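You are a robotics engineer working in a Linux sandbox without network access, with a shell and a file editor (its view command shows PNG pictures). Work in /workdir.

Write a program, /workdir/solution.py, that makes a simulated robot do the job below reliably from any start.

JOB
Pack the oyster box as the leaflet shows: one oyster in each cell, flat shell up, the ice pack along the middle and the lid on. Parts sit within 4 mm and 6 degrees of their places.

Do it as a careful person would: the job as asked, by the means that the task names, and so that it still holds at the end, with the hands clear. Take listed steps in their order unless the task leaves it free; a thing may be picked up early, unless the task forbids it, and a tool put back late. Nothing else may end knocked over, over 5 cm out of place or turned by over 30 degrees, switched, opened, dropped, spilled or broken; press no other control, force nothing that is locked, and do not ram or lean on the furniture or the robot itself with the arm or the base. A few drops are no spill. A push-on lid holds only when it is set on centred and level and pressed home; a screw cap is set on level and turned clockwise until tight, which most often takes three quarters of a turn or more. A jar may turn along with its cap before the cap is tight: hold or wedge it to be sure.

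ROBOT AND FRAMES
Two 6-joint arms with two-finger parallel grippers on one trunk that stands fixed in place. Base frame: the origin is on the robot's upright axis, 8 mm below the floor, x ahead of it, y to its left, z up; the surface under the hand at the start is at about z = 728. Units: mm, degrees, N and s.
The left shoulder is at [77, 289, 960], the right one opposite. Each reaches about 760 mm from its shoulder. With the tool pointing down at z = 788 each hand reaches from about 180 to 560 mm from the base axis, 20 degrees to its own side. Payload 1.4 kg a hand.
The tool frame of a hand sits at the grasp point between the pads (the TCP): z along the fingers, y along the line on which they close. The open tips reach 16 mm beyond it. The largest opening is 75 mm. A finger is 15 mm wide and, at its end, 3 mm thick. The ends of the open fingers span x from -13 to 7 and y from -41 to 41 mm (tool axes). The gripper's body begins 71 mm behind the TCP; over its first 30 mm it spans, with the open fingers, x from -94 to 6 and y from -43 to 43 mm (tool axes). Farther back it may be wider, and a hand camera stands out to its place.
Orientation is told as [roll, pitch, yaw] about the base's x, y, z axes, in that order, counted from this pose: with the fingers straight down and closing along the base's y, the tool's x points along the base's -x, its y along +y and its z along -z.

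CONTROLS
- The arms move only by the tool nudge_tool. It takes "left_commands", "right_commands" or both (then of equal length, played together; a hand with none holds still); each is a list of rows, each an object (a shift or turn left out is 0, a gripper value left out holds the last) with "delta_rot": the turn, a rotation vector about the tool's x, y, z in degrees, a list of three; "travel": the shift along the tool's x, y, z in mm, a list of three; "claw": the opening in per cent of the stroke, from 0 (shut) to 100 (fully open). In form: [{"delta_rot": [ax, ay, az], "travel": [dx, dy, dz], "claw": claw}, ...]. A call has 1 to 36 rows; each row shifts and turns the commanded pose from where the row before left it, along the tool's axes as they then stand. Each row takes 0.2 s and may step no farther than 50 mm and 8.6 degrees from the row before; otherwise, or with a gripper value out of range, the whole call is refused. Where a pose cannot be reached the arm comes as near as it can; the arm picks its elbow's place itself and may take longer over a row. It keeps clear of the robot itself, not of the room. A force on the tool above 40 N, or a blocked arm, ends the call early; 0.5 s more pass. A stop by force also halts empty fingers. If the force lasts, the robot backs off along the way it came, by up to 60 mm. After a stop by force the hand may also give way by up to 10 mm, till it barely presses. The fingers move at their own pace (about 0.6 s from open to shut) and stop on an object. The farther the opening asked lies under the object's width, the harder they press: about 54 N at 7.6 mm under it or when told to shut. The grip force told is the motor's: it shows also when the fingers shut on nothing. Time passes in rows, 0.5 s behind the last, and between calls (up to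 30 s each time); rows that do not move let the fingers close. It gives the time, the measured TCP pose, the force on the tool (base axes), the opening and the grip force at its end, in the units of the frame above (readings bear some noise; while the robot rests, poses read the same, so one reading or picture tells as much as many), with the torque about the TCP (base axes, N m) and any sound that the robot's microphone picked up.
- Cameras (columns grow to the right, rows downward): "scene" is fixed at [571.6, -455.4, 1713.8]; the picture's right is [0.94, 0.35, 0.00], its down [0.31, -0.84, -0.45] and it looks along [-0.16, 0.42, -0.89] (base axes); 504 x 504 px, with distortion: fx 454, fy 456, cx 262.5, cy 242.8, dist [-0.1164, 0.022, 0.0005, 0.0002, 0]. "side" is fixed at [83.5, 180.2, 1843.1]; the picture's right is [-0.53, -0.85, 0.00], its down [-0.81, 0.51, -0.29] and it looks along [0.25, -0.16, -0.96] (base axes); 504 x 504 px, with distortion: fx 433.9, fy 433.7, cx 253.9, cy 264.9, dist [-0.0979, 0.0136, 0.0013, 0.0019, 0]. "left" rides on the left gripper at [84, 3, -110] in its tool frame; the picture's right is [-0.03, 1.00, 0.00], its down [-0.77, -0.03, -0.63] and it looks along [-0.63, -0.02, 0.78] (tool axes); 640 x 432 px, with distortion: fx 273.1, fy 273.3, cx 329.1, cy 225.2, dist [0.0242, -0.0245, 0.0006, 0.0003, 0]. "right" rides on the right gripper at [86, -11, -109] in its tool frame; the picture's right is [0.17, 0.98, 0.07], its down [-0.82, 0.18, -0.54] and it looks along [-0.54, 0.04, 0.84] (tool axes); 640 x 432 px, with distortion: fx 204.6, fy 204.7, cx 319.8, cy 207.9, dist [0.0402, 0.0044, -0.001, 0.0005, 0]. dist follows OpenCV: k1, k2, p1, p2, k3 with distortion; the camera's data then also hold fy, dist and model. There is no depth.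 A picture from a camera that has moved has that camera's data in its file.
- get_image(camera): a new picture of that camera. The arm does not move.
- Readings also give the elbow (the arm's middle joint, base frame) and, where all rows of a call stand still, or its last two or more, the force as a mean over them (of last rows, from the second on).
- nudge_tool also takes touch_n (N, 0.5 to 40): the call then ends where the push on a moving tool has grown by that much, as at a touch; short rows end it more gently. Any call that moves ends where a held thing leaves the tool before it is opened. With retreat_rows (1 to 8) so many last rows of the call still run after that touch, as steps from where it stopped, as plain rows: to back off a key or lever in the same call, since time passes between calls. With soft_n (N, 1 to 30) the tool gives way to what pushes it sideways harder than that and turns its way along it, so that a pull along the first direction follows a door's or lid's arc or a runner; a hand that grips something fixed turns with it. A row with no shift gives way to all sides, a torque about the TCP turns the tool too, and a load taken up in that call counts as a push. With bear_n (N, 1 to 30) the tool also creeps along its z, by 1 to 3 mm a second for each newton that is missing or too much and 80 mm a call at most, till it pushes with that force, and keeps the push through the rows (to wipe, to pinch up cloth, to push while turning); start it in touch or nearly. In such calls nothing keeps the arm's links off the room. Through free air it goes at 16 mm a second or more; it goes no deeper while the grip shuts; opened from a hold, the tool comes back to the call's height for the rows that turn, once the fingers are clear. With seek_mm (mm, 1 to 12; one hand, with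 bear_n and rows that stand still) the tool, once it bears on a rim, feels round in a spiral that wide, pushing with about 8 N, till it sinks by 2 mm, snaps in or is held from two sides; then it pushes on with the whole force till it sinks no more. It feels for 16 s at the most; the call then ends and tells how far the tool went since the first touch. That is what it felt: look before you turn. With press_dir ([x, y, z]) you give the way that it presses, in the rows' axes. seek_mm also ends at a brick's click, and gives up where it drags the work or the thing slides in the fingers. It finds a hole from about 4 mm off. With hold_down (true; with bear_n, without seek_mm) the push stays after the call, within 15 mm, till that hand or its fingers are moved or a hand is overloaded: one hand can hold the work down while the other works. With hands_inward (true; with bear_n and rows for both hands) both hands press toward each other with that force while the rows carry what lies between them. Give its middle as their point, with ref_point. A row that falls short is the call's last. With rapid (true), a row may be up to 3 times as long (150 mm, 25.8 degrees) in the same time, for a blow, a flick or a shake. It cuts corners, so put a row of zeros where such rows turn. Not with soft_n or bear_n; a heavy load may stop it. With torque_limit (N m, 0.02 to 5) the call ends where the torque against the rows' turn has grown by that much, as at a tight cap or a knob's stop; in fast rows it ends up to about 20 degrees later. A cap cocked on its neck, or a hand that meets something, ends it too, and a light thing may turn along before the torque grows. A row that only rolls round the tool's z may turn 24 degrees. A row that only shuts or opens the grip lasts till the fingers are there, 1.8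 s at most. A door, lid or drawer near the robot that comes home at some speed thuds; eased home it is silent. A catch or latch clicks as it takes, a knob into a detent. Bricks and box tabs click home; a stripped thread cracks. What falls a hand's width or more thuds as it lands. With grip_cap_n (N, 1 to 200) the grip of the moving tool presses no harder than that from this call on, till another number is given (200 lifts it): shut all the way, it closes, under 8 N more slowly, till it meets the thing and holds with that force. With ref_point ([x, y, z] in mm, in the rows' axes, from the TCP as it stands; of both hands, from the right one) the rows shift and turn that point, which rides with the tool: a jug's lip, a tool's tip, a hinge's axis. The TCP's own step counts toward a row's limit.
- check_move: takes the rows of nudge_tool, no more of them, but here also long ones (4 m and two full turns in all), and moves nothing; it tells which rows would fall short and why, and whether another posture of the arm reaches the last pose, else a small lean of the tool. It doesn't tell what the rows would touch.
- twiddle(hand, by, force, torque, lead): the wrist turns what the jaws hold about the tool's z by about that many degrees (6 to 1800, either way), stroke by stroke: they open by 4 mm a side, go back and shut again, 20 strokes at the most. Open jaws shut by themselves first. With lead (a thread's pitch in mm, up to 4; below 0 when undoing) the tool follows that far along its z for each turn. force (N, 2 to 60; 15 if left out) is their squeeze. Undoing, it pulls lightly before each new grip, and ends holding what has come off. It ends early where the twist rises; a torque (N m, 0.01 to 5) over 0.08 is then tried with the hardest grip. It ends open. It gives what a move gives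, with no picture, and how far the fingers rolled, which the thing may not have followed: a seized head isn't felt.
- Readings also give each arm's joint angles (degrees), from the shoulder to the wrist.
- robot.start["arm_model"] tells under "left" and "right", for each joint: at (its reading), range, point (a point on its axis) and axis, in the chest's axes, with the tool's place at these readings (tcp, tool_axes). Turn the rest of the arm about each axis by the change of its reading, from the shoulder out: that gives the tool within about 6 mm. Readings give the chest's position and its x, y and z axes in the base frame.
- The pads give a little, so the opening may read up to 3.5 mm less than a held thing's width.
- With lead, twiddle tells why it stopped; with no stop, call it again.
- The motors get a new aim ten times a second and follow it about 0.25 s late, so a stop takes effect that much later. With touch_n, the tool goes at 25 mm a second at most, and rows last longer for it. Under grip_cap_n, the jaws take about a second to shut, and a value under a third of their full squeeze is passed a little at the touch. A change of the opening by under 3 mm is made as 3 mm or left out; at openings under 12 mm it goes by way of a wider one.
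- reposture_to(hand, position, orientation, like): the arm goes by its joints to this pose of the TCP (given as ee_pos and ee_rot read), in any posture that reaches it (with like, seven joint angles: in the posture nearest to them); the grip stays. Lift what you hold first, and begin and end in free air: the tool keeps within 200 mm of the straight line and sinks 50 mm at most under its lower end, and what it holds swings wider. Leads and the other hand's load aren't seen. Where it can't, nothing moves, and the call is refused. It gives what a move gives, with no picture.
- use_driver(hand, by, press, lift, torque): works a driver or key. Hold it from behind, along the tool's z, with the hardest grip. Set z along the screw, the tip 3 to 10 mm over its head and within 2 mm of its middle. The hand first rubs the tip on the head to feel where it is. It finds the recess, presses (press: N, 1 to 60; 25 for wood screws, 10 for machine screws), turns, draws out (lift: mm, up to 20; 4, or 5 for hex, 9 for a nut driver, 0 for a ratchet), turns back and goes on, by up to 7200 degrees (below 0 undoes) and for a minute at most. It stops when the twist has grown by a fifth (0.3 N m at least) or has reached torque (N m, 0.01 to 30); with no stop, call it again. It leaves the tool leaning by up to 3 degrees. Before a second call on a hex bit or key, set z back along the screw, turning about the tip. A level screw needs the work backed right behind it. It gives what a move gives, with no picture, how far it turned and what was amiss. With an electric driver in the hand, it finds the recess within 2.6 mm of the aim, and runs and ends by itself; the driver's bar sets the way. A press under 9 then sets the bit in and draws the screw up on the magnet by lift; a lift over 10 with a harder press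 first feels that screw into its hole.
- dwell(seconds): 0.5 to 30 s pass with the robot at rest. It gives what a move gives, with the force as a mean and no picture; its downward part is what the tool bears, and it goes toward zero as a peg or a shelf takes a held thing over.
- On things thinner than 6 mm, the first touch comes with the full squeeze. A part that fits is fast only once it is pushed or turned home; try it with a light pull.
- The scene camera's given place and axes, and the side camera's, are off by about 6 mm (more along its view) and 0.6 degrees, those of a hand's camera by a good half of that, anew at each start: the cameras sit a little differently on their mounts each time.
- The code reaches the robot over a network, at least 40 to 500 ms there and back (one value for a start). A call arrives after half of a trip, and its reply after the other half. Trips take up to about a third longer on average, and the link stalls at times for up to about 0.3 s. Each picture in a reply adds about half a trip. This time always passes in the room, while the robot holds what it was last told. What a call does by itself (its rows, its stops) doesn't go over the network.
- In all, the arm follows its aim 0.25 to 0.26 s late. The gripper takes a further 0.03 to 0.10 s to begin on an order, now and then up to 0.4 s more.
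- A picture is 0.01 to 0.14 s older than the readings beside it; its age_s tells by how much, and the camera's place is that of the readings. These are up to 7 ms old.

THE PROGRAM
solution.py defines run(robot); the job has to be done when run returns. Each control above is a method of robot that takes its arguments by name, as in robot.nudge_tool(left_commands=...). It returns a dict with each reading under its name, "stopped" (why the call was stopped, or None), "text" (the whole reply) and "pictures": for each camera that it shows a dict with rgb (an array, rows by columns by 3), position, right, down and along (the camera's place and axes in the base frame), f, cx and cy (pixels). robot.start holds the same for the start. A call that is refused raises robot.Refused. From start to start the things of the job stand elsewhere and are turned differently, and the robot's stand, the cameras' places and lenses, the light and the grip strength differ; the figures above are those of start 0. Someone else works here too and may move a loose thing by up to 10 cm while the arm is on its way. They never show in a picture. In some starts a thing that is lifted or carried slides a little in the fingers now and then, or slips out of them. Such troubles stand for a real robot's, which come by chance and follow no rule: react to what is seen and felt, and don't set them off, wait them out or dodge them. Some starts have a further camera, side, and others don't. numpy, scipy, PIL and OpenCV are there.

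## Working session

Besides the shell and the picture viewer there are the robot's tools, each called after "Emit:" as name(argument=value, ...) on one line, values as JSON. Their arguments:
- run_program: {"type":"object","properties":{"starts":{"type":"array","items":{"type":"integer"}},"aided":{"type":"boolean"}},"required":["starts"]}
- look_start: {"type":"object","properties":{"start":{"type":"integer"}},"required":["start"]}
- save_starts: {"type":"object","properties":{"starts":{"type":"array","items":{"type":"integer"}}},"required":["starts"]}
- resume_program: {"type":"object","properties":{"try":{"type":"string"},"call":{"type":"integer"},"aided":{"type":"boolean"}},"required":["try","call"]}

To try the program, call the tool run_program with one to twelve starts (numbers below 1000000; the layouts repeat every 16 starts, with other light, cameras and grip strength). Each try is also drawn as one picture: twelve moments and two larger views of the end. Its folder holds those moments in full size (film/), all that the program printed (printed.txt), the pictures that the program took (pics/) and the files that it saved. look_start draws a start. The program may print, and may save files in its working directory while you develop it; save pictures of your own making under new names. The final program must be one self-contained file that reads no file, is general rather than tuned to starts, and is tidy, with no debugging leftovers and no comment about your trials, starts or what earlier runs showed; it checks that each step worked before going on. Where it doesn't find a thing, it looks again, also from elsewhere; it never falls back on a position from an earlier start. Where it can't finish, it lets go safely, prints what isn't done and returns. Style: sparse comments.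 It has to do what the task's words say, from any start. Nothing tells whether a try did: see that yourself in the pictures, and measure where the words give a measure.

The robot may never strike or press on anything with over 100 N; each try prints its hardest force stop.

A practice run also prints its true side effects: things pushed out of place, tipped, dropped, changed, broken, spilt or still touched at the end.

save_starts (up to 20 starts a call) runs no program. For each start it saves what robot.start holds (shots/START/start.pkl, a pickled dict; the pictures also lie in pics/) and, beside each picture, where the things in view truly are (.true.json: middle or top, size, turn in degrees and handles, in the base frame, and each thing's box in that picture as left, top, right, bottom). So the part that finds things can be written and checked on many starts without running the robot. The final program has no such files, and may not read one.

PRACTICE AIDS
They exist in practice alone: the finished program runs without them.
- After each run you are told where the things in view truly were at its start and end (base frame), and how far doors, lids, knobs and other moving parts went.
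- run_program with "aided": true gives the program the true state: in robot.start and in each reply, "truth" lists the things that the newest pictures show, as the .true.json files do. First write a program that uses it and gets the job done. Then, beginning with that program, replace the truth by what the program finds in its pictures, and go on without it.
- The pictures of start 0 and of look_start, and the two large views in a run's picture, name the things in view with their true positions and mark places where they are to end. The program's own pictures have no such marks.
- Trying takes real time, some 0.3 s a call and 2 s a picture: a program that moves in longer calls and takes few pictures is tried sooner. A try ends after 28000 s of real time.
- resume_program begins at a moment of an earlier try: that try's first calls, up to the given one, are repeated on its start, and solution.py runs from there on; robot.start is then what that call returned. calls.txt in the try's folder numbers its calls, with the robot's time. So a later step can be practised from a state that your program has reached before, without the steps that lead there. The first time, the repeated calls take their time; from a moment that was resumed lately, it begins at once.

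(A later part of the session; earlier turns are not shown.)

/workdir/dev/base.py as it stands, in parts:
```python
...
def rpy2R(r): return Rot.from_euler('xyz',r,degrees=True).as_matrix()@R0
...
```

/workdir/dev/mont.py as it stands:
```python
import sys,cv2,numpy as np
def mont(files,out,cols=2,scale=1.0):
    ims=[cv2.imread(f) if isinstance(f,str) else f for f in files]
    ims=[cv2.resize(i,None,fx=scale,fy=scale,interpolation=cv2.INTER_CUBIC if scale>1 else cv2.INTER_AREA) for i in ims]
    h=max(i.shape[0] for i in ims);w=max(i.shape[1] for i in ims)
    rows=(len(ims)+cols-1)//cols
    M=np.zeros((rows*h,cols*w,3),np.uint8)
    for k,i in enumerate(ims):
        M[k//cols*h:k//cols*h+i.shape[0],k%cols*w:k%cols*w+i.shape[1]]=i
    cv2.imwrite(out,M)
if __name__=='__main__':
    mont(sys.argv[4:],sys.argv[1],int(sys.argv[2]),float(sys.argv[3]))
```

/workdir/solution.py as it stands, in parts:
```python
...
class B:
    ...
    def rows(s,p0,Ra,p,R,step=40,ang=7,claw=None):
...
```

```bash
cd /workdir; cat > dev/truth.py <<'E'
import json,os,pickle
def truth(s):
    T={}
    for c in ['scene','side','left','right']:
        f=f'/workdir/shots/{s}/pics/000_{c}.true.json'
        if os.path.exists(f):
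            for t in json.load(open(f))['things']: T[(t['name'],tuple(t['centre']))]=t
    return list(T.values())
def start(s): return pickle.load(open(f'/workdir/shots/{s}/start.pkl','rb'))
E
cd dev; python3 - <<'E'
from truth import *
from base import *
for s in [0,16,2,18,34,50,11,27,43,59,5,21,7,23]:
    T=truth(s);d=start(s)
    print(s,[(t['centre'],t['yaw'],t['size'][0]) for t in T if t['name'] in('oyster box','long divider','ice pack')],list(d['pictures']), d['left_ee_pos'],d['pictures']['scene']['position'])
for s in range(0,32):
    d=start(s);o=''
    for h in('left','right'):
        p=d['pictures'][h];R=rpy2R(d[h+'_ee_rot'])
        o+=f" {R.T@(p['position']-d[h+'_ee_pos'])} {np.round(R.T@p['along']*100).astype(int)} f{p['f']:.0f} "
    print(s,o,p['rgb'].shape[:2],d['pictures']['scene']['f'],'side' in d['pictures'])
E
```

```text
0 [([394.0, 88.0, 763.0], 166.0, 261.0), ([554.0, 348.0, 757.0], -101.0, 247.0), ([560.0, -279.0, 737.0], 97.0, 167.0)] ['scene', 'right', 'left', 'side'] [312.3, 118.4, 987.8] [ 571.6 -455.4 1713.8]
16 [([394.0, 88.0, 763.0], 166.0, 261.0), ([554.0, 348.0, 757.0], -101.0, 247.0), ([560.0, -279.0, 737.0], 97.0, 167.0)] ['scene', 'right', 'left', 'side'] [264.4, 456.5, 988.8] [-266.9  878.2 2305.8]
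2 [([419.0, 125.0, 761.0], -91.0, 252.0), ([624.0, 442.0, 747.0], -92.0, 239.0), ([702.0, -209.0, 736.0], -121.0, 161.0)] ['scene', 'right', 'left', 'side'] [313.4, 535.9, 959.2] [ 499.5 -576.6 1621.1]
18 [([419.0, 125.0, 761.0], -91.0, 252.0), ([624.0, 442.0, 747.0], -92.0, 239.0), ([702.0, -209.0, 736.0], -121.0, 161.0)] ['scene', 'right', 'left', 'side'] [314.2, 534.9, 958.8] [-569.  -751.8 2011.6]
34 [([419.0, 125.0, 761.0], -91.0, 252.0), ([624.0, 442.0, 747.0], -92.0, 239.0), ([702.0, -209.0, 736.0], -121.0, 161.0)] ['scene', 'right', 'left', 'side'] [299.4, 151.5, 1025.9] [ -10.   781.3 1477.8]
50 [([419.0, 125.0, 761.0], -91.0, 252.0), ([624.0, 442.0, 747.0], -92.0, 239.0), ([702.0, -209.0, 736.0], -121.0, 161.0)] ['scene', 'right', 'left', 'side'] [340.3, 199.9, 959.4] [ -50.7 -557.6 1952.1]
11 [([489.0, 73.0, 764.0], -83.0, 262.0), ([700.0, 356.0, 757.0], -102.0, 248.0), ([646.0, -218.0, 738.0], -108.0, 168.0)] ['scene', 'right', 'left', 'side'] [274.1, 445.3, 988.8] [ 396.2  765.9 1543.8]
27 [([489.0, 73.0, 764.0], -83.0, 262.0), ([700.0, 356.0, 757.0], -102.0, 248.0), ([646.0, -218.0, 738.0], -108.0, 168.0)] ['scene', 'right', 'left', 'side'] [274.5, 446.9, 958.0] [ 414.2  829.6 1472. ]
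43 [([489.0, 73.0, 764.0], -83.0, 262.0), ([700.0, 356.0, 757.0], -102.0, 248.0), ([646.0, -218.0, 738.0], -108.0, 168.0)] ['scene', 'right', 'left', 'side'] [273.7, 445.4, 1011.8] [ 423.   763.6 1554.7]
59 [([489.0, 73.0, 764.0], -83.0, 262.0), ([700.0, 356.0, 757.0], -102.0, 248.0), ([646.0, -218.0, 738.0], -108.0, 168.0)] ['scene', 'right', 'left', 'side'] [275.6, 447.4, 957.7] [ 351.5 1063.  1752.8]
5 [([350.0, 322.0, 761.0], 99.0, 241.0), ([341.0, 602.0, 755.0], -89.0, 228.0), ([663.0, -4.0, 737.0], -133.0, 154.0)] ['scene', 'right', 'left', 'side'] [268.1, 290.7, 1018.6] [-121.4  840.2 1642.8]
21 [([350.0, 322.0, 761.0], 99.0, 241.0), ([341.0, 602.0, 755.0], -89.0, 228.0), ([663.0, -4.0, 737.0], -133.0, 154.0)] ['scene', 'right', 'left', 'side'] [242.2, 310.3, 956.7] [-137.7  819.6 1629.7]
7 [([395.0, 243.0, 755.0], 124.0, 271.0), ([506.0, 578.0, 748.0], -66.0, 256.0), ([731.0, -45.0, 728.0], -148.0, 173.0)] ['scene', 'right', 'left', 'side'] [347.5, 343.6, 950.6] [ -52.4  882.3 1504.3]
23 [([395.0, 243.0, 755.0], 124.0, 271.0), ([506.0, 578.0, 748.0], -66.0, 256.0), ([731.0, -45.0, 728.0], -148.0, 173.0)] ['scene', 'right', 'left', 'side'] [299.8, 259.0, 995.8] [ 242.1 -489.4 1674.3]
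0  [  84.6    3.2 -109.6] [-63  -2  77] f273  [  84.7  -11.  -108.9] [-54   4  84] f205  (432, 640) 454.0 True
1  [  84.7   12.1 -106. ] [-62  -8  78] f221  [  82.2   -3.7 -110.6] [-56   4  83] f240  (432, 640) 428.4 True
2  [  80.6    8.5 -109.4] [-67  -3  74] f238  [  80.3   -6.2 -107.7] [-57   4  82] f203  (432, 640) 474.6 True
3  [  86.8   14.3 -106.1] [-66  -8  75] f194  [  80.3  -10.4 -111. ] [-58   0  82] f209  (432, 640) 489.5 True
4  [  83.8    3.1 -105.9] [-62 -10  78] f195  [  79.7   -4.3 -111.4] [-61  10  78] f254  (432, 640) 620.5 True
5  [  83.9    7.8 -106.5] [-58   0  81] f224  [  79.4  -12.7 -107.2] [-68   0  74] f222  (432, 640) 439.6 True
6  [  85.1   10.1 -108.6] [-64 -10  76] f277  [  85.7  -10.8 -109.5] [-62   3  78] f231  (432, 640) 438.9 True
7  [  80.5    2.7 -109. ] [-64  -3  77] f218  [  81.1   -8.1 -103.6] [-55   7  83] f257  (432, 640) 398.2 True
8  [  83.8    5.4 -109.6] [-66   0  75] f227  [  79.8  -13.3 -105.7] [-57   3  82] f251  (432, 640) 608.3 True
9  [  78.4    6.4 -106.6] [-55  -4  83] f215  [  87.9   -5.2 -110.7] [-60  10  79] f278  (432, 640) 396.1 True
10  [  84.1   13.9 -104.1] [-56  -5  83] f253  [  85.5   -5.8 -111.2] [-66  11  75] f191  (432, 640) 431.7 True
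11  [  79.     4.4 -105.4] [-63  -6  78] f205  [  75.6  -13.5 -107.5] [-57   0  82] f220  (432, 640) 410.6 True
12  [  81.7    8.3 -104.7] [-60   0  80] f220  [  84.4   -9.  -106.7] [-63   1  78] f216  (432, 640) 567.2 True
13  [  86.4    5.9 -107.3] [-65 -10  76] f252  [  80.2   -8.5 -106.5] [-64   3  77] f248  (432, 640) 418.7 True
14  [  79.1   13.4 -109.1] [-56  -1  83] f228  [  83.1   -4.3 -105.6] [-66   4  75] f223  (432, 640) 388.1 True
15  [  85.9   14.1 -105.6] [-56  -6  83] f285  [  78.8  -12.6 -105.8] [-57   3  82] f264  (432, 640) 456.2 True
16  [  86.    12.8 -107.1] [-65  -4  76] f204  [  78.8  -11.7 -110.7] [-63   7  77] f195  (432, 640) 614.4 True
17  [  86.3   13.6 -109.7] [-65 -12  75] f245  [  83.2   -6.3 -107.9] [-56   2  83] f243  (432, 640) 375.7 True
18  [  81.     3.9 -103.7] [-62  -6  78] f251  [  78.8   -9.  -107.3] [-65   5  76] f216  (432, 640) 596.3 True
19  [  79.2    8.8 -108.3] [-63  -3  78] f209  [  79.    -8.8 -109.8] [-55  -1  83] f243  (432, 640) 514.6 True
20  [  83.2    8.4 -107. ] [-56  -1  83] f242  [  80.1   -4.8 -110.4] [-65   0  76] f225  (432, 640) 512.5 True
21  [  80.2   12.3 -109.1] [-60  -1  80] f250  [  85.1   -8.4 -108.4] [-57   7  82] f204  (432, 640) 419.7 True
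22  [  81.7   11.8 -105.7] [-66  -1  75] f248  [  85.1   -9.7 -110.5] [-62   4  78] f242  (432, 640) 495.4 True
23  [  85.8    4.7 -109.1] [-60  -6  80] f287  [  87.    -9.8 -109.6] [-53  12  84] f226  (432, 640) 512.6 True
24  [  78.6    9.4 -104.9] [-55 -12  82] f214  [  82.1   -1.9 -106. ] [-63  11  77] f226  (432, 640) 415.8 True
25  [  84.6    8.2 -107.5] [-58  -9  81] f210  [  79.6  -14.2 -110.9] [-64  -1  77] f246  (432, 640) 501.5 True
26  [  81.2    2.5 -105. ] [-57  -2  82] f244  [  85.5   -7.2 -109.9] [-59   6  80] f248  (432, 640) 415.8 True
27  [  85.2    8.3 -106.9] [-62  -9  78] f254  [  83.7   -7.4 -107.5] [-57   9  82] f238  (432, 640) 412.6 True
28  [  81.1   13.5 -107.7] [-59   0  81] f260  [  83.5   -9.7 -109.5] [-57   1  82] f237  (432, 640) 389.8 True
29  [  86.5    9.9 -109.1] [-65   0  76] f200  [  81.    -5.1 -107.4] [-67   1  74] f227  (432, 640) 602.3 True
30  [  83.4   13.1 -108.3] [-62  -8  78] f214  [  76.4  -11.6 -109.3] [-67   1  74] f231  (432, 640) 597.8 True
31  [  83.5   12.8 -106.3] [-57  -1  82] f207  [  85.5  -12.9 -110. ] [-59   4  81] f212  (432, 640) 474.3 True
```

```bash
cd /workdir/dev; python3 - <<'E'
from truth import *
from base import *
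np.set_printoptions(precision=3,suppress=True)
for h in('left','right'):
    A=[]
    for s in range(32):
        d=start(s);m=d['arm_model'][h]
        P=np.array(m['point']+[m['tcp']]);ax=np.array(m['axis']+m['tool_axes']);q=np.array(m['at'])
        tgt=np.array([0,0,0,90,90,90,0.])
        for j in range(7):
            if j==2:continue
            R=Rot.from_rotvec(ax[j]/np.linalg.norm(ax[j])*(tgt[j]-q[j]),degrees=True).as_matrix()
            P[j+1:]=(P[j+1:]-P[j])@R.T+P[j];ax[j+1:]=ax[j+1:]@R.T
        A.append(np.r_[P,ax,[d['chest position']],[np.array(d[h+'_ee_pos'])-m['tcp']]])
    print(h);print(np.c_[np.mean(A,0),np.std(A,0)])
E
```

```text
left
[[ 60.    300.    -40.9     0.      0.      0.   ]
 [ 79.997 299.975   0.      0.03    0.029   0.   ]
 [ 79.997 299.975   0.      0.03    0.029   0.   ]
 [ 80.001 299.962 263.997   0.034   0.029   0.029]
 [324.997 299.979 324.005   0.035   0.035   0.037]
 [364.495 300.004 250.006   0.029   0.033   0.042]
 [324.997 299.998 214.701   0.031   0.031   0.038]
 [280.994 300.001  83.704   0.039   0.03    0.036]
 [  0.      0.     -1.      0.      0.      0.   ]
 [ -0.      1.      0.      0.      0.      0.   ]
 [  0.      0.      0.      0.      0.      0.   ]
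 [ -0.      1.      0.      0.      0.      0.   ]
 [ -0.      1.     -0.      0.      0.      0.   ]
 [  1.      0.     -0.      0.      0.      0.   ]
 [  0.     -0.      1.      0.      0.      0.   ]
 [ -1.      0.      0.      0.      0.      0.   ]
 [  0.      1.     -0.      0.      0.      0.   ]
 [ -0.      0.     -1.      0.      0.      0.   ]
 [ -0.009  -0.009 959.991   0.095   0.101   0.118]
 [  0.006  -0.025 960.019   0.134   0.135   0.081]]
right
[[  60.    -300.     -40.9      0.       0.       0.   ]
 [  80.002 -299.974    0.       0.035    0.025    0.   ]
 [  80.002 -299.974    0.       0.035    0.025    0.   ]
 [  80.013 -299.972  264.003    0.029    0.031    0.026]
 [ 325.005 -299.974  323.995    0.031    0.029    0.03 ]
 [ 364.501 -299.998  249.998    0.026    0.033    0.043]
 [ 324.996 -300.003  214.695    0.03     0.028    0.032]
 [ 281.002 -299.989   83.708    0.039    0.033    0.032]
 [   0.       0.       1.       0.       0.       0.   ]
 [  -0.       1.       0.       0.       0.       0.   ]
 [   0.       0.       0.       0.       0.       0.   ]
 [  -0.       1.       0.       0.       0.       0.   ]
 [  -0.       1.      -0.       0.       0.       0.   ]
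 [  -1.      -0.       0.       0.       0.       0.   ]
 [  -0.       0.      -1.       0.       0.       0.   ]
 [  -1.      -0.       0.       0.       0.       0.   ]
 [  -0.       1.      -0.       0.       0.       0.   ]
 [  -0.       0.      -1.       0.       0.       0.   ]
 [  -0.009   -0.009  959.991    0.095    0.101    0.118]
 [  -0.037    0.009  960.       0.114    0.131    0.083]]
```

```bash
cd /workdir; cat > dev/kin.py <<'E'
import numpy as np, cv2, pickle, time
from scipy.spatial.transform import Rotation as Rot
np.set_printoptions(precision=2,suppress=True,linewidth=200)
R0=np.diag([-1.,1,-1]);D=np.pi/180
def rx(a):c,s=np.cos(a*D),np.sin(a*D);return np.array([[1,0,0],[0,c,-s],[0,s,c]])
def ry(a):c,s=np.cos(a*D),np.sin(a*D);return np.array([[c,0,s],[0,1,0],[-s,0,c]])
def rz(a):c,s=np.cos(a*D),np.sin(a*D);return np.array([[c,-s,0],[s,c,0],[0,0,1]])
def rpy2R(r): return rz(r[2])@ry(r[1])@rx(r[0])@R0
def R2rpy(R): return Rot.from_matrix(R@R0).as_euler('xyz',degrees=True)
BASE={'left':np.array([60,300,960.]),'right':np.array([60,-300,960.])}
LO=np.array([-148,-88,16,-88,-88,-118.]);HI=np.array([148,118,175,88,88,118.])
def fk(h,q):
    A=rz(q[0]);B=A@ry(q[1]+q[2]+q[3]-180);C=B@rx(q[4])@rz(q[5])
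    p=BASE[h]+A@(np.array([20,0,0])+ry(q[1])@[0,0,264]+ry(q[1]+q[2]-90)@[245,0,60])+B@[0,0,-74]+C@[-44,0,-166.3]
    return p,C@R0
def ik(h,p,R):
    C=R@R0;w=p-C@[-44,0,-166.3]-BASE[h]
    a=np.arctan2(w[1],w[0])/D;M=rz(-a)@C
    th=np.arctan2(M[0,2],M[2,2])/D;a6=-np.arcsin(M[1,2])/D;a7=np.arctan2(M[1,0],M[1,1])/D
    v=rz(-a)@w-ry(th)@[0,0,-74]-[20,0,0];L=np.hypot(245,60)
    c=(v@v-264**2-L*L)/(2*264*L)
    if abs(c)>1:return None
    e=np.arccos(c);q2=(np.arctan2(v[0],v[2])-np.arctan2(L*np.sin(e),264+L*np.cos(e)))/D
    q3=(e+np.arctan2(60,245))/D
    return np.array([a,q2,q3,th+180-q2-q3,a6,a7])
def qread(h,d):
    q=d[h+'_joint angles'];s=1 if h=='left' else -1
    return np.array([-s*q[0],q[1],q[3],q[4],s*(q[5]-90),s*q[6]])
def ok(q,m=3): return q is not None and (q>LO+m).all() and (q<HI-m).all()
class A:
    def __init__(s,robot):
        s.r=robot;s.last=robot.start;s.log=[]
        s.qc={h:s.q(h) for h in BASE}
    def q(s,h):
        q=ik(h,np.array(s.last[h+'_ee_pos']),rpy2R(s.last[h+'_ee_rot']))
        return qread(h,s.last) if q is None else (q+qread(h,s.last))/2
    def path(s,h,qs,claw=None,**k):
        p,R=fk(h,s.qc[h]);rows=[]
        for q in qs:
            p1,R1=fk(h,q);rows.append({'travel':(R.T@(p1-p)).tolist(),'delta_rot':Rot.from_matrix(R.T@R1).as_rotvec(degrees=True).tolist()});p,R=p1,R1
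            if claw is not None:rows[-1]['claw']=claw
        for i in range(0,len(rows),36):
            s.last=s.r.nudge_tool(**{h+'_commands':rows[i:i+36]},**k)
            if s.last['stopped']:print('STOP',s.last['stopped']);break
        s.qc[h]=np.array(qs[-1])
        s.log.append(dict(h=h,qc=s.qc[h],q=s.q(h),r={k:v for k,v in s.last.items() if k!='text'}))
    def goq(s,h,q,step=35,**k):
        q0=s.qc[h];n=1
        while True:
            qs=[q0+(q-q0)*i/n for i in range(n+1)];F=[fk(h,x) for x in qs]
            if all(np.linalg.norm(a[0]-b[0])<step and Rot.from_matrix(a[1].T@b[1]).magnitude()<min(8,step/3)*D for a,b in zip(F,F[1:])):break
            n+=1
        s.path(h,qs[1:],**k)
    def go(s,h,p,R,**k):
        q=ik(h,np.array(p,float),R);assert ok(q,0),q
        s.goq(h,q,**k)
    def line(s,h,p,R,step=10,**k):
        p0,Ra=fk(h,s.qc[h]);p=np.array(p,float);rv=Rot.from_matrix(Ra.T@R).as_rotvec()
        n=int(max(1,np.ceil(np.linalg.norm(p-p0)/step),np.ceil(np.linalg.norm(rv)/D/5)))
        s.path(h,[ik(h,p0+(p-p0)*i/n,Ra@Rot.from_rotvec(rv*i/n).as_matrix()) for i in range(1,n+1)],**k)
    def show(s,h,t=''):
        l=s.last
        print(t,l['time_s'],l[h+'_ee_pos'],l[h+'_ee_rot'],'F',l[h+'_contact_force'],'gap',l[h+'_finger_gap'],l[h+'_gripper_force'],'dq',s.q(h)-s.qc[h])
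    def pic(s,c):
        r=s.r.get_image(camera=c)
        s.log.append(dict(cam=c,pic=r['pictures'][c],q={h:s.q(h) for h in BASE},qc=dict(s.qc),truth=r.get('truth'),r={k:v for k,v in s.last.items() if k not in('text','pictures')}));return r
    def save(s,n='log.pkl'): pickle.dump(s.log,open(n,'wb'))
E
cat dev/kin.py > solution.py; cat >> solution.py <<'E'
def run(robot):
    a=A(robot);rng=np.random.default_rng(1)
    T={t['name']:t for t in robot.start['truth']}
    box=np.array(T['oyster box']['centre']);z0=T['oyster box']['foot_top_z'][0]
    for h in BASE: print(a.q(h),qread(h,a.last))
    park={'left':np.array([25,10,90,70,0,0.]),'right':np.array([-25,10,90,70,0,0.])}
    for h in BASE:a.goq(h,park[h])
    a.pic('scene');a.pic('side')
    for h in BASE:
        other=np.array(T['box lid' if h=='left' else 'ice pan']['centre'])
        n=0
        while n<36:
            tgt=box+(other-box)*rng.uniform(0,.8)
            R=rpy2R([0,0,rng.uniform(-150,150)]);R=rx(rng.uniform(-25,25))@ry(rng.uniform(-35,15))@R
            cam=tgt-R@[-.42,0,.9]*rng.uniform(250,380);p=cam-R@[82,0,-108]
            q=ik(h,p,R)
            if not ok(q,5) or p[2]<z0+130 or cam[2]<z0+170 or min(p[0],cam[0])<230 or max(p[0],cam[0],(p+R@[-94,0,-80])[0])>box[0]+170 or (p+R@[-94,0,-80])[0]<220:continue
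            mid=(a.qc[h]+q)/2
            if min(fk(h,a.qc[h]+(q-a.qc[h])*t)[0][2] for t in np.linspace(0,1,10))<z0+115:continue
            a.goq(h,q);a.show(h);a.pic(h);n+=1
        a.goq(h,park[h])
    a.save()
E
```

```text
(no output)
```

Emit:
run_program(starts=[0,6,8,4], aided=true)

```text
start 0: the program ran to its end; ended at 241 s after 150 calls; force stops 0; side effects: none; picture: runs/004_start0/film.png
truly, at the start (base frame, mm): oyster box middle [394.0, 88.0, 763.0], turned 166.0 degrees; long divider middle [554.0, 348.0, 757.0], turned -101.0 degrees; short divider middle [590.0, 341.0, 757.0], turned 79.0 degrees; short divider middle [625.0, 334.0, 757.0], turned 79.0 degrees; cupped oyster middle [371.0, -134.0, 752.0], turned 101.0 degrees; cupped oyster middle [352.0, -214.0, 752.0], turned 51.0 degrees; cupped oyster middle [311.0, -285.0, 752.0], turned 19.0 degrees; cupped oyster middle [283.0, -98.0, 752.0], turned 19.0 degrees; cupped oyster middle [249.0, -181.0, 752.0], turned 19.0 degrees; cupped oyster middle [227.0, -263.0, 752.0], turned -131.0 degrees; ice pack middle [560.0, -279.0, 737.0], turned 97.0 degrees; box lid middle [406.0, 375.0, 743.0], turned -104.0 degrees; ice pan middle [302.0, -196.0, 738.0], turned -110.0 degrees; divider block middle [590.0, 341.0, 739.0], turned -101.0 degrees
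truly, at the end (base frame, mm): oyster box middle [394.0, 88.0, 763.0], turned 166.0 degrees; long divider middle [554.0, 348.0, 757.0], turned -101.0 degrees; short divider middle [590.0, 341.0, 757.0], turned 79.0 degrees; short divider middle [625.0, 334.0, 757.0], turned 79.0 degrees; cupped oyster middle [371.0, -134.0, 752.0], turned 101.0 degrees; cupped oyster middle [352.0, -214.0, 752.0], turned 51.0 degrees; cupped oyster middle [311.0, -285.0, 752.0], turned 19.0 degrees; cupped oyster middle [283.0, -98.0, 752.0], turned 19.0 degrees; cupped oyster middle [249.0, -181.0, 752.0], turned 19.0 degrees; cupped oyster middle [227.0, -263.0, 752.0], turned -131.0 degrees; ice pack middle [560.0, -279.0, 737.0], turned 97.0 degrees; box lid middle [406.0, 375.0, 743.0], turned -104.0 degrees; ice pan middle [302.0, -196.0, 738.0], turned -110.0 degrees; divider block middle [590.0, 341.0, 739.0], turned -101.0 degrees
 74.9 0.0 dq [ 0.23 -1.15  0.94 -1.11 -1.01  2.29]
 173.8 [327.7, -75.2, 957.3] [-32.1, 5.1, 132.8] F [4.0, 4.2, 1.7] gap 74.9 0.1 dq [-0.63  0.91 -1.09  1.55  1.17 -2.29]
 175.3 [358.3, -93.4, 960.2] [-23.6, 0.0, 128.1] F [-4.2, -3.1, -2.3] gap 74.9 0.1 dq [ 0.39 -1.08  1.5  -2.68 -1.67  0.7 ]
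 181.4 [312.6, -39.3, 895.0] [23.4, 15.2, -67.6] F [-0.7, 0.6, 3.4] gap 74.9 0.0 dq [ 0.34 -0.54 -1.18  1.34 -1.    2.96]
 187.4 [380.3, 2.2, 871.4] [-23.1, -12.2, 127.6] F [-6.5, -6.5, -0.4] gap 74.9 0.1 dq [-0.31 -1.11  1.06 -0.95  0.49 -2.67]
 189.6 [304.3, -17.1, 921.1] [-22.5, -4.0, 94.4] F [0.4, -1.4, -4.1] gap 74.9 0.1 dq [-0.43  1.35  1.13 -1.9   2.16  2.94]
 191.8 [363.9, -178.7, 939.1] [8.3, -6.8, 76.8] F [-7.5, -2.9, -2.6] gap 74.9 0.0 dq [ 0.41 -1.11  1.31 -2.17 -2.63 -1.82]
 193.7 [290.9, -200.5, 914.6] [-17.2, -13.6, 103.6] F [1.8, -0.7, 1.8] gap 74.9 0.1 dq [-0.35  1.   -1.26  3.26  0.91 -1.84]
 198.6 [336.1, -100.0, 902.6] [9.9, 19.2, -42.2] F [-7.7, -1.0, -2.1] gap 74.9 0.0 dq [ 0.31 -0.73  0.82 -0.69 -1.22  2.51]
 200.3 [281.0, -71.5, 937.3] [3.1, -0.4, -57.4] F [3.6, 3.3, 2.6] gap 74.9 0.0 dq [-0.5   1.24 -1.15 -1.27  2.8   3.1 ]
 203.5 [351.1, 19.3, 890.7] [0.6, -3.8, 25.7] F [-7.4, -8.8, -2.4] gap 74.9 0.1 dq [-0.38 -0.84  0.67 -0.55 -0.75 -2.4 ]
 206.2 [355.0, -23.8, 905.6] [-8.0, -4.4, 94.3] F [6.1, 6.0, 1.4] gap 74.9 0.1 dq [-0.53  1.7  -1.26  1.3   0.86 -2.64]
 207.6 [353.9, -37.6, 884.1] [-4.6, 1.8, 101.2] F [-4.2, -4.7, -0.8] gap 74.9 0.1 dq [-0.18 -0.68  0.59 -0.93  1.01 -0.89]
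 209.5 [355.4, -38.9, 925.4] [-15.3, 5.0, 132.1] F [5.0, 5.0, 1.5] gap 74.9 0.1 dq [-0.5   1.6  -1.5   2.02  1.15 -2.21]
 211.8 [283.0, -163.2, 866.5] [-18.9, -14.8, 88.2] F [2.3, 3.8, 0.3] gap 74.9 0.1 dq [ 0.55  1.16 -1.31  2.4  -0.98  2.1 ]
 216.9 [347.0, -20.5, 905.5] [-0.9, 3.2, -71.1] F [-7.3, -5.0, -1.7] gap 74.9 0.0 dq [ 0.37 -0.93  0.77 -1.02 -1.02  2.82]
 223.2 [367.7, -98.4, 914.3] [-11.6, -1.9, 136.7] F [6.3, 3.5, 0.2] gap 74.9 0.1 dq [-0.38  1.45 -1.16  0.95  0.47 -2.83]
 224.9 [328.9, -53.6, 899.5] [-1.9, 16.9, 135.5] F [-3.9, -6.9, -0.8] gap 74.9 0.0 dq [-0.37 -0.97  1.06 -1.55  2.66  2.45]
 229.6 [319.4, -91.0, 907.4] [21.1, 4.0, -1.7] F [7.2, 3.7, 1.1] gap 74.9 0.0 dq [ 0.25  1.43 -0.97  0.88 -1.61  2.09]
 234.0 [325.9, -76.9, 912.6] [-8.1, 12.1, 122.2] F [-4.2, -6.8, -1.6] gap 74.9 0.1 dq [-0.24 -0.88  0.97 -0.72  1.48 -2.35]
 235.9 [334.8, -213.0, 944.8] [-18.0, -1.8, 131.7] F [3.3, 1.2, 3.2] gap 74.9 0.0 dq [ 0.5   0.98 -1.41  1.68 -2.5  -2.77]

start 6: the program ran to its end; ended at 259 s after 150 calls; force stops 0; side effects: none; picture: runs/004_start6/film.png
truly, at the start (base frame, mm): oyster box middle [437.0, 142.0, 743.0], turned -173.0 degrees; long divider middle [542.0, 415.0, 737.0], turned -102.0 degrees; short divider middle [574.0, 408.0, 737.0], turned 78.0 degrees; short divider middle [607.0, 401.0, 737.0], turned 78.0 degrees; cupped oyster middle [367.0, -126.0, 734.0], turned -87.0 degrees; cupped oyster middle [367.0, -215.0, 734.0], turned -159.0 degrees; cupped oyster middle [343.0, -305.0, 734.0], turned 168.0 degrees; cupped oyster middle [270.0, -130.0, 734.0], turned -90.0 degrees; cupped oyster middle [251.0, -217.0, 734.0], turned -17.0 degrees; cupped oyster middle [228.0, -319.0, 734.0], turned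 -120.0 degrees; ice pack middle [597.0, -197.0, 720.0], turned 81.0 degrees; box lid middle [378.0, 481.0, 725.0], turned -102.0 degrees; ice pan middle [309.0, -223.0, 721.0], turned -97.0 degrees; divider block middle [574.0, 408.0, 721.0], turned -102.0 degrees; leaflet middle [739.0, 154.0, 836.0], turned -95.0 degrees
truly, at the end (base frame, mm): oyster box middle [437.0, 142.0, 743.0], turned -173.0 degrees; long divider middle [542.0, 415.0, 737.0], turned -102.0 degrees; short divider middle [574.0, 408.0, 737.0], turned 78.0 degrees; short divider middle [607.0, 401.0, 737.0], turned 78.0 degrees; cupped oyster middle [367.0, -126.0, 734.0], turned -87.0 degrees; cupped oyster middle [367.0, -215.0, 734.0], turned -159.0 degrees; cupped oyster middle [343.0, -305.0, 734.0], turned 168.0 degrees; cupped oyster middle [270.0, -130.0, 734.0], turned -90.0 degrees; cupped oyster middle [251.0, -217.0, 734.0], turned -17.0 degrees; cupped oyster middle [228.0, -319.0, 734.0], turned -120.0 degrees; ice pack middle [597.0, -197.0, 720.0], turned 81.0 degrees; box lid middle [378.0, 481.0, 725.0], turned -102.0 degrees; ice pan middle [309.0, -223.0, 721.0], turned -97.0 degrees; divider block middle [574.0, 408.0, 721.0], turned -102.0 degrees
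.9 0.0 dq [ 0.67  1.52 -1.06  1.04  0.93 -3.14]
 189.2 [340.0, -105.3, 870.0] [3.1, 15.8, -76.1] F [-6.9, -1.8, -0.4] gap 74.9 0.1 dq [ 0.9  -0.93  1.39 -0.03 -1.31  2.2 ]
 194.8 [279.9, -175.5, 885.3] [-26.8, -20.4, 92.6] F [4.5, 1.3, 1.9] gap 74.9 0.0 dq [-0.37  0.76 -0.79  0.82  0.84 -2.88]
 197.0 [387.1, -125.8, 896.5] [0.3, 1.8, 127.9] F [-5.9, -2.9, -1.1] gap 74.9 0.0 dq [ 0.57 -1.25  1.81 -3.18 -0.46 -2.62]
 200.3 [390.8, -27.4, 870.9] [17.7, -12.4, 47.7] F [-8.7, -3.8, -1.6] gap 74.9 0.0 dq [ 0.51 -1.35  1.37  0.43 -1.33  2.65]
 202.0 [297.7, -101.5, 888.1] [0.5, -20.7, 53.2] F [3.5, 1.1, 1.0] gap 74.9 0.1 dq [-0.81  1.97 -1.37  2.83  2.01 -0.19]
 204.0 [370.0, 5.7, 871.9] [-18.8, -13.9, 95.2] F [-4.9, -6.5, -0.7] gap 74.9 0.0 dq [-0.5  -0.63  1.2  -0.41  1.17 -2.46]
 208.3 [355.7, -73.6, 857.6] [-6.7, 7.1, -27.4] F [-8.3, -5.4, -0.3] gap 74.9 0.0 dq [ 0.58 -1.37  1.34 -1.45 -1.05  2.19]
 213.8 [365.4, -31.9, 932.7] [-31.7, 5.2, 132.4] F [4.7, 5.2, 0.9] gap 74.9 0.1 dq [-0.33  1.38 -0.92  1.4   0.75 -2.85]
 215.3 [392.4, -58.9, 942.1] [-23.7, 0.2, 128.3] F [-6.2, -4.6, -2.4] gap 74.9 0.1 dq [ 0.56 -0.84  1.26 -2.72 -1.86  0.81]
 221.3 [339.4, -14.2, 873.3] [23.1, 15.2, -67.5] F [1.2, 2.2, 2.5] gap 74.9 0.1 dq [ 0.73 -0.43 -0.63  0.9  -1.05  2.74]
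 227.4 [422.8, 50.9, 852.6] [-23.3, -12.4, 127.1] F [-5.9, -7.8, 0.9] gap 74.9 0.2 dq [-0.41 -1.17  1.29 -1.36  0.44 -3.13]
 229.5 [343.3, 27.4, 897.8] [-22.4, -3.7, 94.3] F [0.5, -0.3, -3.8] gap 74.9 0.0 dq [-0.34  1.74  1.05 -1.75  2.04  2.8 ]
 231.8 [381.7, -172.4, 907.3] [10.9, -5.5, 76.6] F [-0.6, -0.2, -4.2] gap 74.9 0.1 dq [ 0.37  1.18  1.54 -1.83 -2.14 -1.64]
 233.7 [312.1, -195.4, 894.2] [-16.8, -13.6, 103.3] F [2.0, -1.3, 0.2] gap 74.9 0.0 dq [-0.46  1.29 -1.18  3.31  0.87 -1.93]
 238.6 [359.3, -89.6, 885.3] [10.3, 19.1, -41.8] F [-7.2, -1.7, -1.0] gap 74.9 0.0 dq [ 0.4  -0.93  0.95 -0.99 -1.12  2.72]
 240.4 [295.4, -83.9, 919.2] [3.0, -0.7, -57.7] F [4.8, 3.0, 0.7] gap 74.9 0.0 dq [-0.5   1.13 -1.03 -1.1   2.57  2.81]
 242.1 [309.3, -76.6, 849.8] [18.5, 5.4, -56.6] F [4.6, 5.0, -1.3] gap 74.9 0.2 dq [ 0.57  1.22 -0.9   3.27 -1.66 -1.07]
 247.0 [392.4, 19.1, 896.0] [-10.4, -6.6, 94.5] F [-7.1, -9.2, -1.7] gap 74.9 0.0 dq [-0.26 -1.1   1.   -1.41  0.76 -2.91]
 250.9 [352.6, 39.4, 897.7] [22.7, -0.3, -11.5] F [6.0, 6.1, 0.1] gap 74.9 0.0 dq [ 0.54  1.72 -1.    1.08 -1.31  2.61]
 254.9 [381.5, -15.1, 866.7] [-4.7, 1.6, 99.0] F [-6.2, -9.9, -1.7] gap 74.9 0.2 dq [-0.25 -1.13  1.12 -0.99  1.   -3.03]

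start 8: the program ran to its end; ended at 295 s after 150 calls; force stops 0; side effects: none; picture: runs/004_start8/film.png
truly, at the start (base frame, mm): oyster box middle [367.0, 100.0, 744.0], turned 11.0 degrees; long divider middle [460.0, 364.0, 738.0], turned -83.0 degrees; short divider middle [492.0, 383.0, 738.0], turned 96.0 degrees; short divider middle [525.0, 387.0, 738.0], turned 96.0 degrees; cupped oyster middle [443.0, -87.0, 734.0], turned -125.0 degrees; cupped oyster middle [427.0, -189.0, 734.0], turned -68.0 degrees; cupped oyster middle [469.0, -256.0, 734.0], turned -50.0 degrees; cupped oyster middle [324.0, -105.0, 734.0], turned -51.0 degrees; cupped oyster middle [322.0, -185.0, 734.0], turned 103.0 degrees; cupped oyster middle [321.0, -298.0, 734.0], turned 84.0 degrees; ice pack middle [556.0, -108.0, 720.0], turned -78.0 degrees; box lid middle [286.0, 390.0, 725.0], turned -83.0 degrees; ice pan middle [387.0, -194.0, 721.0], turned -82.0 degrees; divider block middle [492.0, 383.0, 721.0], turned -84.0 degrees; leaflet middle [713.0, 129.0, 836.0], turned -90.0 degrees; yellow gift tin middle [521.0, -850.0, 723.0], turned 42.0 degrees
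truly, at the end (base frame, mm): oyster box middle [367.0, 100.0, 744.0], turned 11.0 degrees; long divider middle [460.0, 364.0, 738.0], turned -83.0 degrees; short divider middle [492.0, 383.0, 738.0], turned 96.0 degrees; short divider middle [525.0, 387.0, 738.0], turned 96.0 degrees; cupped oyster middle [443.0, -87.0, 734.0], turned -125.0 degrees; cupped oyster middle [427.0, -189.0, 734.0], turned -68.0 degrees; cupped oyster middle [469.0, -256.0, 734.0], turned -50.0 degrees; cupped oyster middle [324.0, -105.0, 734.0], turned -51.0 degrees; cupped oyster middle [322.0, -185.0, 734.0], turned 103.0 degrees; cupped oyster middle [321.0, -298.0, 734.0], turned 84.0 degrees; ice pack middle [556.0, -108.0, 720.0], turned -78.0 degrees; box lid middle [286.0, 390.0, 725.0], turned -83.0 degrees; divider block middle [492.0, 383.0, 721.0], turned -84.0 degrees; ice pan middle [387.0, -194.0, 721.0], turned -82.0 degrees
5.0 0.0 dq [ 0.2   1.79  0.64 -0.43 -0.94 -3.  ]
 222.8 [326.7, -135.9, 907.0] [11.8, 5.2, -29.0] F [7.4, 2.0, 0.4] gap 75.0 0.0 dq [ 0.32  1.71 -1.7   1.51  0.67  2.59]
 225.0 [316.7, -80.7, 853.5] [19.1, 6.6, -52.7] F [5.8, 2.2, -1.1] gap 75.0 0.0 dq [-0.52  1.   -1.1   3.77  0.95  3.3 ]
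 230.3 [348.0, -12.2, 897.0] [-10.1, -6.3, 94.8] F [-5.5, -7.6, -1.4] gap 75.0 0.1 dq [-0.3  -1.23  0.98 -0.88  0.76 -2.51]
 232.2 [366.6, -29.2, 868.0] [-5.0, 1.7, 100.9] F [-5.8, -7.1, -2.0] gap 75.0 0.1 dq [ 0.05 -1.33  1.28 -1.21  0.81 -1.41]
 234.6 [352.9, -30.8, 907.2] [-15.2, 5.5, 132.1] F [4.6, 4.3, 1.1] gap 75.0 0.1 dq [-0.34  1.31 -1.25  2.18  0.73 -2.28]
 237.5 [324.6, -156.6, 847.1] [-18.8, -15.4, 87.1] F [4.8, 4.8, -0.8] gap 75.0 0.0 dq [ 0.64  1.04 -0.99  1.85 -1.16  0.96]
 240.2 [311.4, -177.2, 899.3] [-29.7, 11.6, 115.6] F [5.0, 2.4, 0.2] gap 75.0 0.0 dq [-0.5   0.85 -1.19 -0.86  1.86 -1.87]
 246.8 [373.5, -14.6, 888.8] [-1.2, 3.3, -71.3] F [-8.7, -3.6, -1.4] gap 75.0 0.1 dq [ 0.17 -1.15  0.87 -0.7  -0.8   2.77]
 253.6 [389.4, -91.5, 895.9] [-11.4, -1.7, 136.7] F [6.5, 3.4, 0.7] gap 75.0 0.1 dq [-0.33  1.5  -1.3   1.19  0.2  -2.78]
 255.8 [362.9, -47.6, 883.7] [-2.3, 17.0, 135.2] F [-3.6, -6.5, -1.6] gap 75.0 0.1 dq [-0.45 -1.3   1.24 -1.53  2.65  2.31]
 261.2 [336.4, -82.4, 890.0] [21.6, 4.5, -2.4] F [7.0, 3.4, -0.5] gap 75.0 0.2 dq [-0.01  1.45 -1.09  1.   -1.    1.54]
 266.2 [358.5, -70.4, 896.9] [-8.2, 12.1, 122.2] F [-3.7, -5.7, -1.7] gap 75.0 0.0 dq [-0.38 -1.    0.76 -0.34  1.49 -2.27]
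 269.5 [334.9, -59.8, 863.9] [-22.1, 9.5, 49.4] F [-5.6, -9.0, -0.6] gap 75.0 0.0 dq [-0.58 -0.97  0.37 -0.68  0.89  3.16]
 272.9 [413.6, -168.8, 918.4] [1.6, -1.7, 112.5] F [8.8, 3.7, 2.1] gap 75.0 0.0 dq [ 0.1   1.42 -1.    0.65 -1.46 -3.05]
 275.5 [386.0, -55.3, 864.4] [9.7, 9.4, 150.5] F [-5.8, -7.4, -0.9] gap 75.0 0.2 dq [-0.39 -1.32  1.27  0.65  1.51 -0.41]
 279.5 [333.1, -37.1, 899.1] [4.8, -14.0, 60.4] F [5.9, 6.2, 0.9] gap 75.0 0.1 dq [ 0.22  1.49 -1.25  1.41 -0.95  2.64]
 282.6 [306.8, -66.2, 864.5] [-29.8, -9.3, 110.5] F [4.5, 2.9, -0.3] gap 75.0 0.1 dq [-0.8   0.71 -0.81  2.92  1.66 -1.87]
 284.6 [342.3, -84.1, 937.0] [-20.2, -7.6, 99.9] F [-3.3, -4.1, -1.1] gap 75.0 0.1 dq [ 0.05 -1.41  1.22 -4.66 -0.91  1.46]
 287.1 [433.4, -135.7, 860.3] [4.8, -21.0, 112.0] F [-8.2, -3.7, -1.5] gap 75.0 0.1 dq [ 0.02 -1.44  1.57 -1.84 -2.6  -2.96]
 290.9 [376.0, -97.2, 880.6] [16.6, 6.0, 24.0] F [-10.3, -4.7, -1.1] gap 75.0 0.1 dq [-0.54 -0.91  0.15  0.33  0.83  3.27]

start 4: the program ran to its end; ended at 231 s after 150 calls; force stops 0; side effects: none; picture: runs/004_start4/film.png
truly, at the start (base frame, mm): oyster box middle [476.0, 128.0, 750.0], turned -7.0 degrees; long divider middle [574.0, 465.0, 744.0], turned -89.0 degrees; short divider middle [610.0, 465.0, 744.0], turned 91.0 degrees; short divider middle [645.0, 466.0, 744.0], turned 91.0 degrees; cupped oyster middle [525.0, -121.0, 738.0], turned 18.0 degrees; cupped oyster middle [495.0, -184.0, 738.0], turned 62.0 degrees; cupped oyster middle [500.0, -265.0, 738.0], turned -12.0 degrees; cupped oyster middle [412.0, -92.0, 738.0], turned 41.0 degrees; cupped oyster middle [394.0, -162.0, 738.0], turned -163.0 degrees; cupped oyster middle [377.0, -255.0, 738.0], turned -89.0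 degrees; ice pack middle [728.0, -130.0, 725.0], turned 160.0 degrees; box lid middle [425.0, 452.0, 731.0], turned 91.0 degrees; ice pan middle [447.0, -173.0, 724.0], turned -102.0 degrees; divider block middle [610.0, 465.0, 726.0], turned -89.0 degrees
truly, at the end (base frame, mm): oyster box middle [476.0, 128.0, 750.0], turned -7.0 degrees; long divider middle [574.0, 465.0, 744.0], turned -89.0 degrees; short divider middle [610.0, 465.0, 744.0], turned 91.0 degrees; short divider middle [645.0, 466.0, 744.0], turned 91.0 degrees; cupped oyster middle [525.0, -121.0, 738.0], turned 18.0 degrees; cupped oyster middle [495.0, -184.0, 738.0], turned 62.0 degrees; cupped oyster middle [500.0, -265.0, 738.0], turned -12.0 degrees; cupped oyster middle [412.0, -92.0, 738.0], turned 41.0 degrees; cupped oyster middle [394.0, -162.0, 738.0], turned -163.0 degrees; cupped oyster middle [377.0, -255.0, 738.0], turned -89.0 degrees; ice pack middle [728.0, -130.0, 725.0], turned 160.0 degrees; box lid middle [425.0, 452.0, 731.0], turned 91.0 degrees; divider block middle [610.0, 465.0, 726.0], turned -89.0 degrees; ice pan middle [447.0, -173.0, 724.0], turned -102.0 degrees; yellow gift tin middle [454.0, -725.0, 727.0], turned 18.0 degrees
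.0 dq [ 0.23  1.51 -0.68  0.65  0.75 -0.83]
 172.4 [336.9, -53.7, 842.5] [6.3, -29.9, -35.0] F [5.3, 5.5, -0.8] gap 75.0 0.1 dq [-0.39  1.2  -0.56  0.55  0.95  3.05]
 174.9 [454.6, -81.0, 876.6] [5.0, 14.9, -77.3] F [-7.8, -2.8, -1.3] gap 75.0 0.2 dq [ 0.22 -1.16  1.36 -1.79 -2.54  1.25]
 180.2 [368.8, -159.5, 886.5] [-26.0, -20.0, 92.4] F [6.2, 1.2, -0.2] gap 75.0 0.2 dq [-0.61  1.24 -1.07  1.56  0.94 -2.5 ]
 182.7 [356.6, -64.6, 935.2] [-0.6, -17.2, 33.1] F [-5.1, -5.4, -2.3] gap 75.0 0.1 dq [-0.45 -1.5   1.82 -2.6   0.89  3.27]
 186.0 [490.9, -100.5, 906.3] [1.5, 2.0, 127.3] F [-11.3, -6.6, -2.7] gap 75.0 0.0 dq [ 0.3  -1.21  1.01 -1.25 -0.57 -2.96]
 189.2 [452.5, -26.2, 880.1] [18.1, -12.2, 46.7] F [-14.1, -6.4, -1.5] gap 75.0 0.0 dq [ 0.33 -1.66  1.55  0.43 -1.11  1.84]
 192.7 [384.2, -59.7, 869.7] [18.2, 0.5, -52.8] F [5.2, 4.3, -0.2] gap 75.0 0.1 dq [ 0.34  1.2  -0.73  1.73  0.89  2.88]
 196.4 [377.3, -94.3, 886.8] [-2.0, -22.3, 52.7] F [0.5, -0.8, -4.1] gap 75.0 0.1 dq [-0.36  1.03  1.36 -1.19 -0.55 -1.16]
 198.3 [424.3, 2.8, 884.6] [-19.9, -14.5, 96.0] F [-6.6, -6.5, -2.1] gap 75.0 0.1 dq [-0.37 -1.69  1.77 -1.1   1.15 -1.97]
 200.2 [416.2, -36.3, 939.4] [-31.8, 5.0, 132.8] F [4.1, 4.1, 0.8] gap 75.0 0.0 dq [-0.13  1.32 -1.03  1.5   0.76 -2.64]
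 201.5 [459.5, -57.1, 950.7] [-24.3, 0.1, 128.3] F [-6.1, -4.5, -3.0] gap 75.0 0.1 dq [ 0.14 -1.32  1.73 -3.54 -1.38  1.04]
 207.4 [416.3, -6.3, 883.9] [23.4, 15.3, -67.4] F [-0.3, 1.0, 3.8] gap 75.0 0.1 dq [ 0.23 -0.97 -0.76  1.26 -0.75  3.13]
 211.8 [331.5, -76.8, 901.4] [-20.8, -25.6, 64.9] F [5.3, 4.4, -0.3] gap 75.0 0.2 dq [-0.35  1.34 -1.07 -0.84  0.67 -1.79]
 214.3 [467.5, 41.2, 861.9] [-23.7, -10.4, 127.4] F [-8.0, -6.2, -0.9] gap 75.0 0.0 dq [ 0.32 -1.46  1.48 -1.45 -1.51 -2.8 ]
 216.2 [395.3, 22.2, 909.3] [-23.0, -4.3, 94.6] F [0.5, -0.1, -3.1] gap 75.0 0.0 dq [-0.37  1.36  0.55 -1.59  1.96  3.07]
 218.1 [344.1, 34.2, 858.1] [-24.0, -22.9, 58.1] F [5.0, 6.6, -0.7] gap 75.0 0.0 dq [-0.3   1.7  -0.9   2.06  1.28  3.  ]
 220.3 [426.0, -168.4, 901.4] [-21.4, -12.4, 102.5] F [6.5, 2.8, 0.3] gap 75.0 0.1 dq [ 0.37  1.3  -0.79 -1.54 -2.1  -3.63]
 225.1 [455.2, -67.3, 893.8] [10.3, 19.1, -42.8] F [-12.9, -3.5, -1.8] gap 75.0 0.1 dq [ 0.3  -1.2   0.91 -1.04 -1.05  1.72]
 226.7 [411.2, -49.9, 917.4] [2.3, -1.6, -58.3] F [7.6, 4.3, 1.3] gap 75.0 0.1 dq [-0.12  1.26 -0.65 -0.6   1.67  1.83]
 228.2 [398.2, -117.3, 904.9] [9.2, 4.7, -35.4] F [7.9, 1.9, 0.4] gap 75.0 0.1 dq [ 0.31  1.44 -0.86  1.56 -1.93 -3.49]
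```

```bash
ls /workdir/runs
```

```text
002_start6
004_start0
004_start4
004_start6
004_start8
```

```bash
cd /workdir/dev; cat > ba.py <<'E'
import sys
from kin import *
from scipy.optimize import least_squares
from scipy.sparse import lil_matrix
def und(p,uv):
    K=np.array([[p['f'],0,p['cx']],[0,p['fy'],p['cy']],[0,0,1]])
    return cv2.undistortPointsIter(np.array(uv,float).reshape(-1,1,2),K,np.array(p['dist']),None,None,(3,30,1e-6)).reshape(-1,2)
def camR(p): return Rot.from_matrix(np.c_[p['right'],p['down'],p['along']]).as_matrix()
run=sys.argv[1]
L=[e for e in pickle.load(open(f'../runs/{run}/log.pkl','rb')) if e.get('cam') in BASE]
sift=cv2.SIFT_create(contrastThreshold=.02,enable_precise_upscale=True)
F=[]
masks={}
for h in BASE:
    S=np.array([e['pic']['rgb'].max(2) for e in L if e['cam']==h])
    m=(np.percentile(S,70,axis=0)<100).astype(np.uint8)
    masks[h]=1-cv2.dilate(m,np.ones((21,21)))
    masks[h][330:]=0
for e in L:
    k,d=sift.detectAndCompute(cv2.cvtColor(e['pic']['rgb'],cv2.COLOR_RGB2GRAY),masks[e['cam']])
    d=np.sqrt(d/d.sum(1,keepdims=True))
    F.append((und(e['pic'],[x.pt for x in k]),d))
M=[]
for i in range(len(L)):
    for j in range(i):
        S=F[i][1]@F[j][1].T;o=np.argsort(-S,1)[:,:2];ar=np.arange(len(S))
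        d1=np.sqrt(np.maximum(0,2-2*S[ar,o[:,0]]));d2=np.sqrt(np.maximum(0,2-2*S[ar,o[:,1]]))
        g=(d1<.8*d2)&(S.argmax(0)[o[:,0]]==ar)
        if g.sum()<12:continue
        a=F[i][0][g];b=F[j][0][o[g,0]]
        E,m=cv2.findEssentialMat(a,b,np.eye(3),cv2.RANSAC,.999,1/230)
        if m is None or m.sum()<12:continue
        m=m[:,0]>0
        M.append((i,j,a[m],b[m]))
print(len(M),sum(len(m[2]) for m in M))
for e in L:e['pic'].pop('rgb')
pickle.dump((L,M),open(f'/tmp/m_{run}.pkl','wb'))
E
for s in 0 6; do python3 ba.py 004_start$s & done; wait; for s in 8 4; do python3 ba.py 004_start$s & done; wait; cd ..; python3 dev/mont.py v/a.png 3 0.75 $(ls runs/004_start0/pics/*left.png | sed -n '2,4p')  $(ls runs/004_start0/pics/*right.png | sed -n '2,4p')
```

```text
1488 56205
1794 82460
Still running in the background as job /tmp/bash_jobs.1000/319bd8108561 (pid 1588).
```

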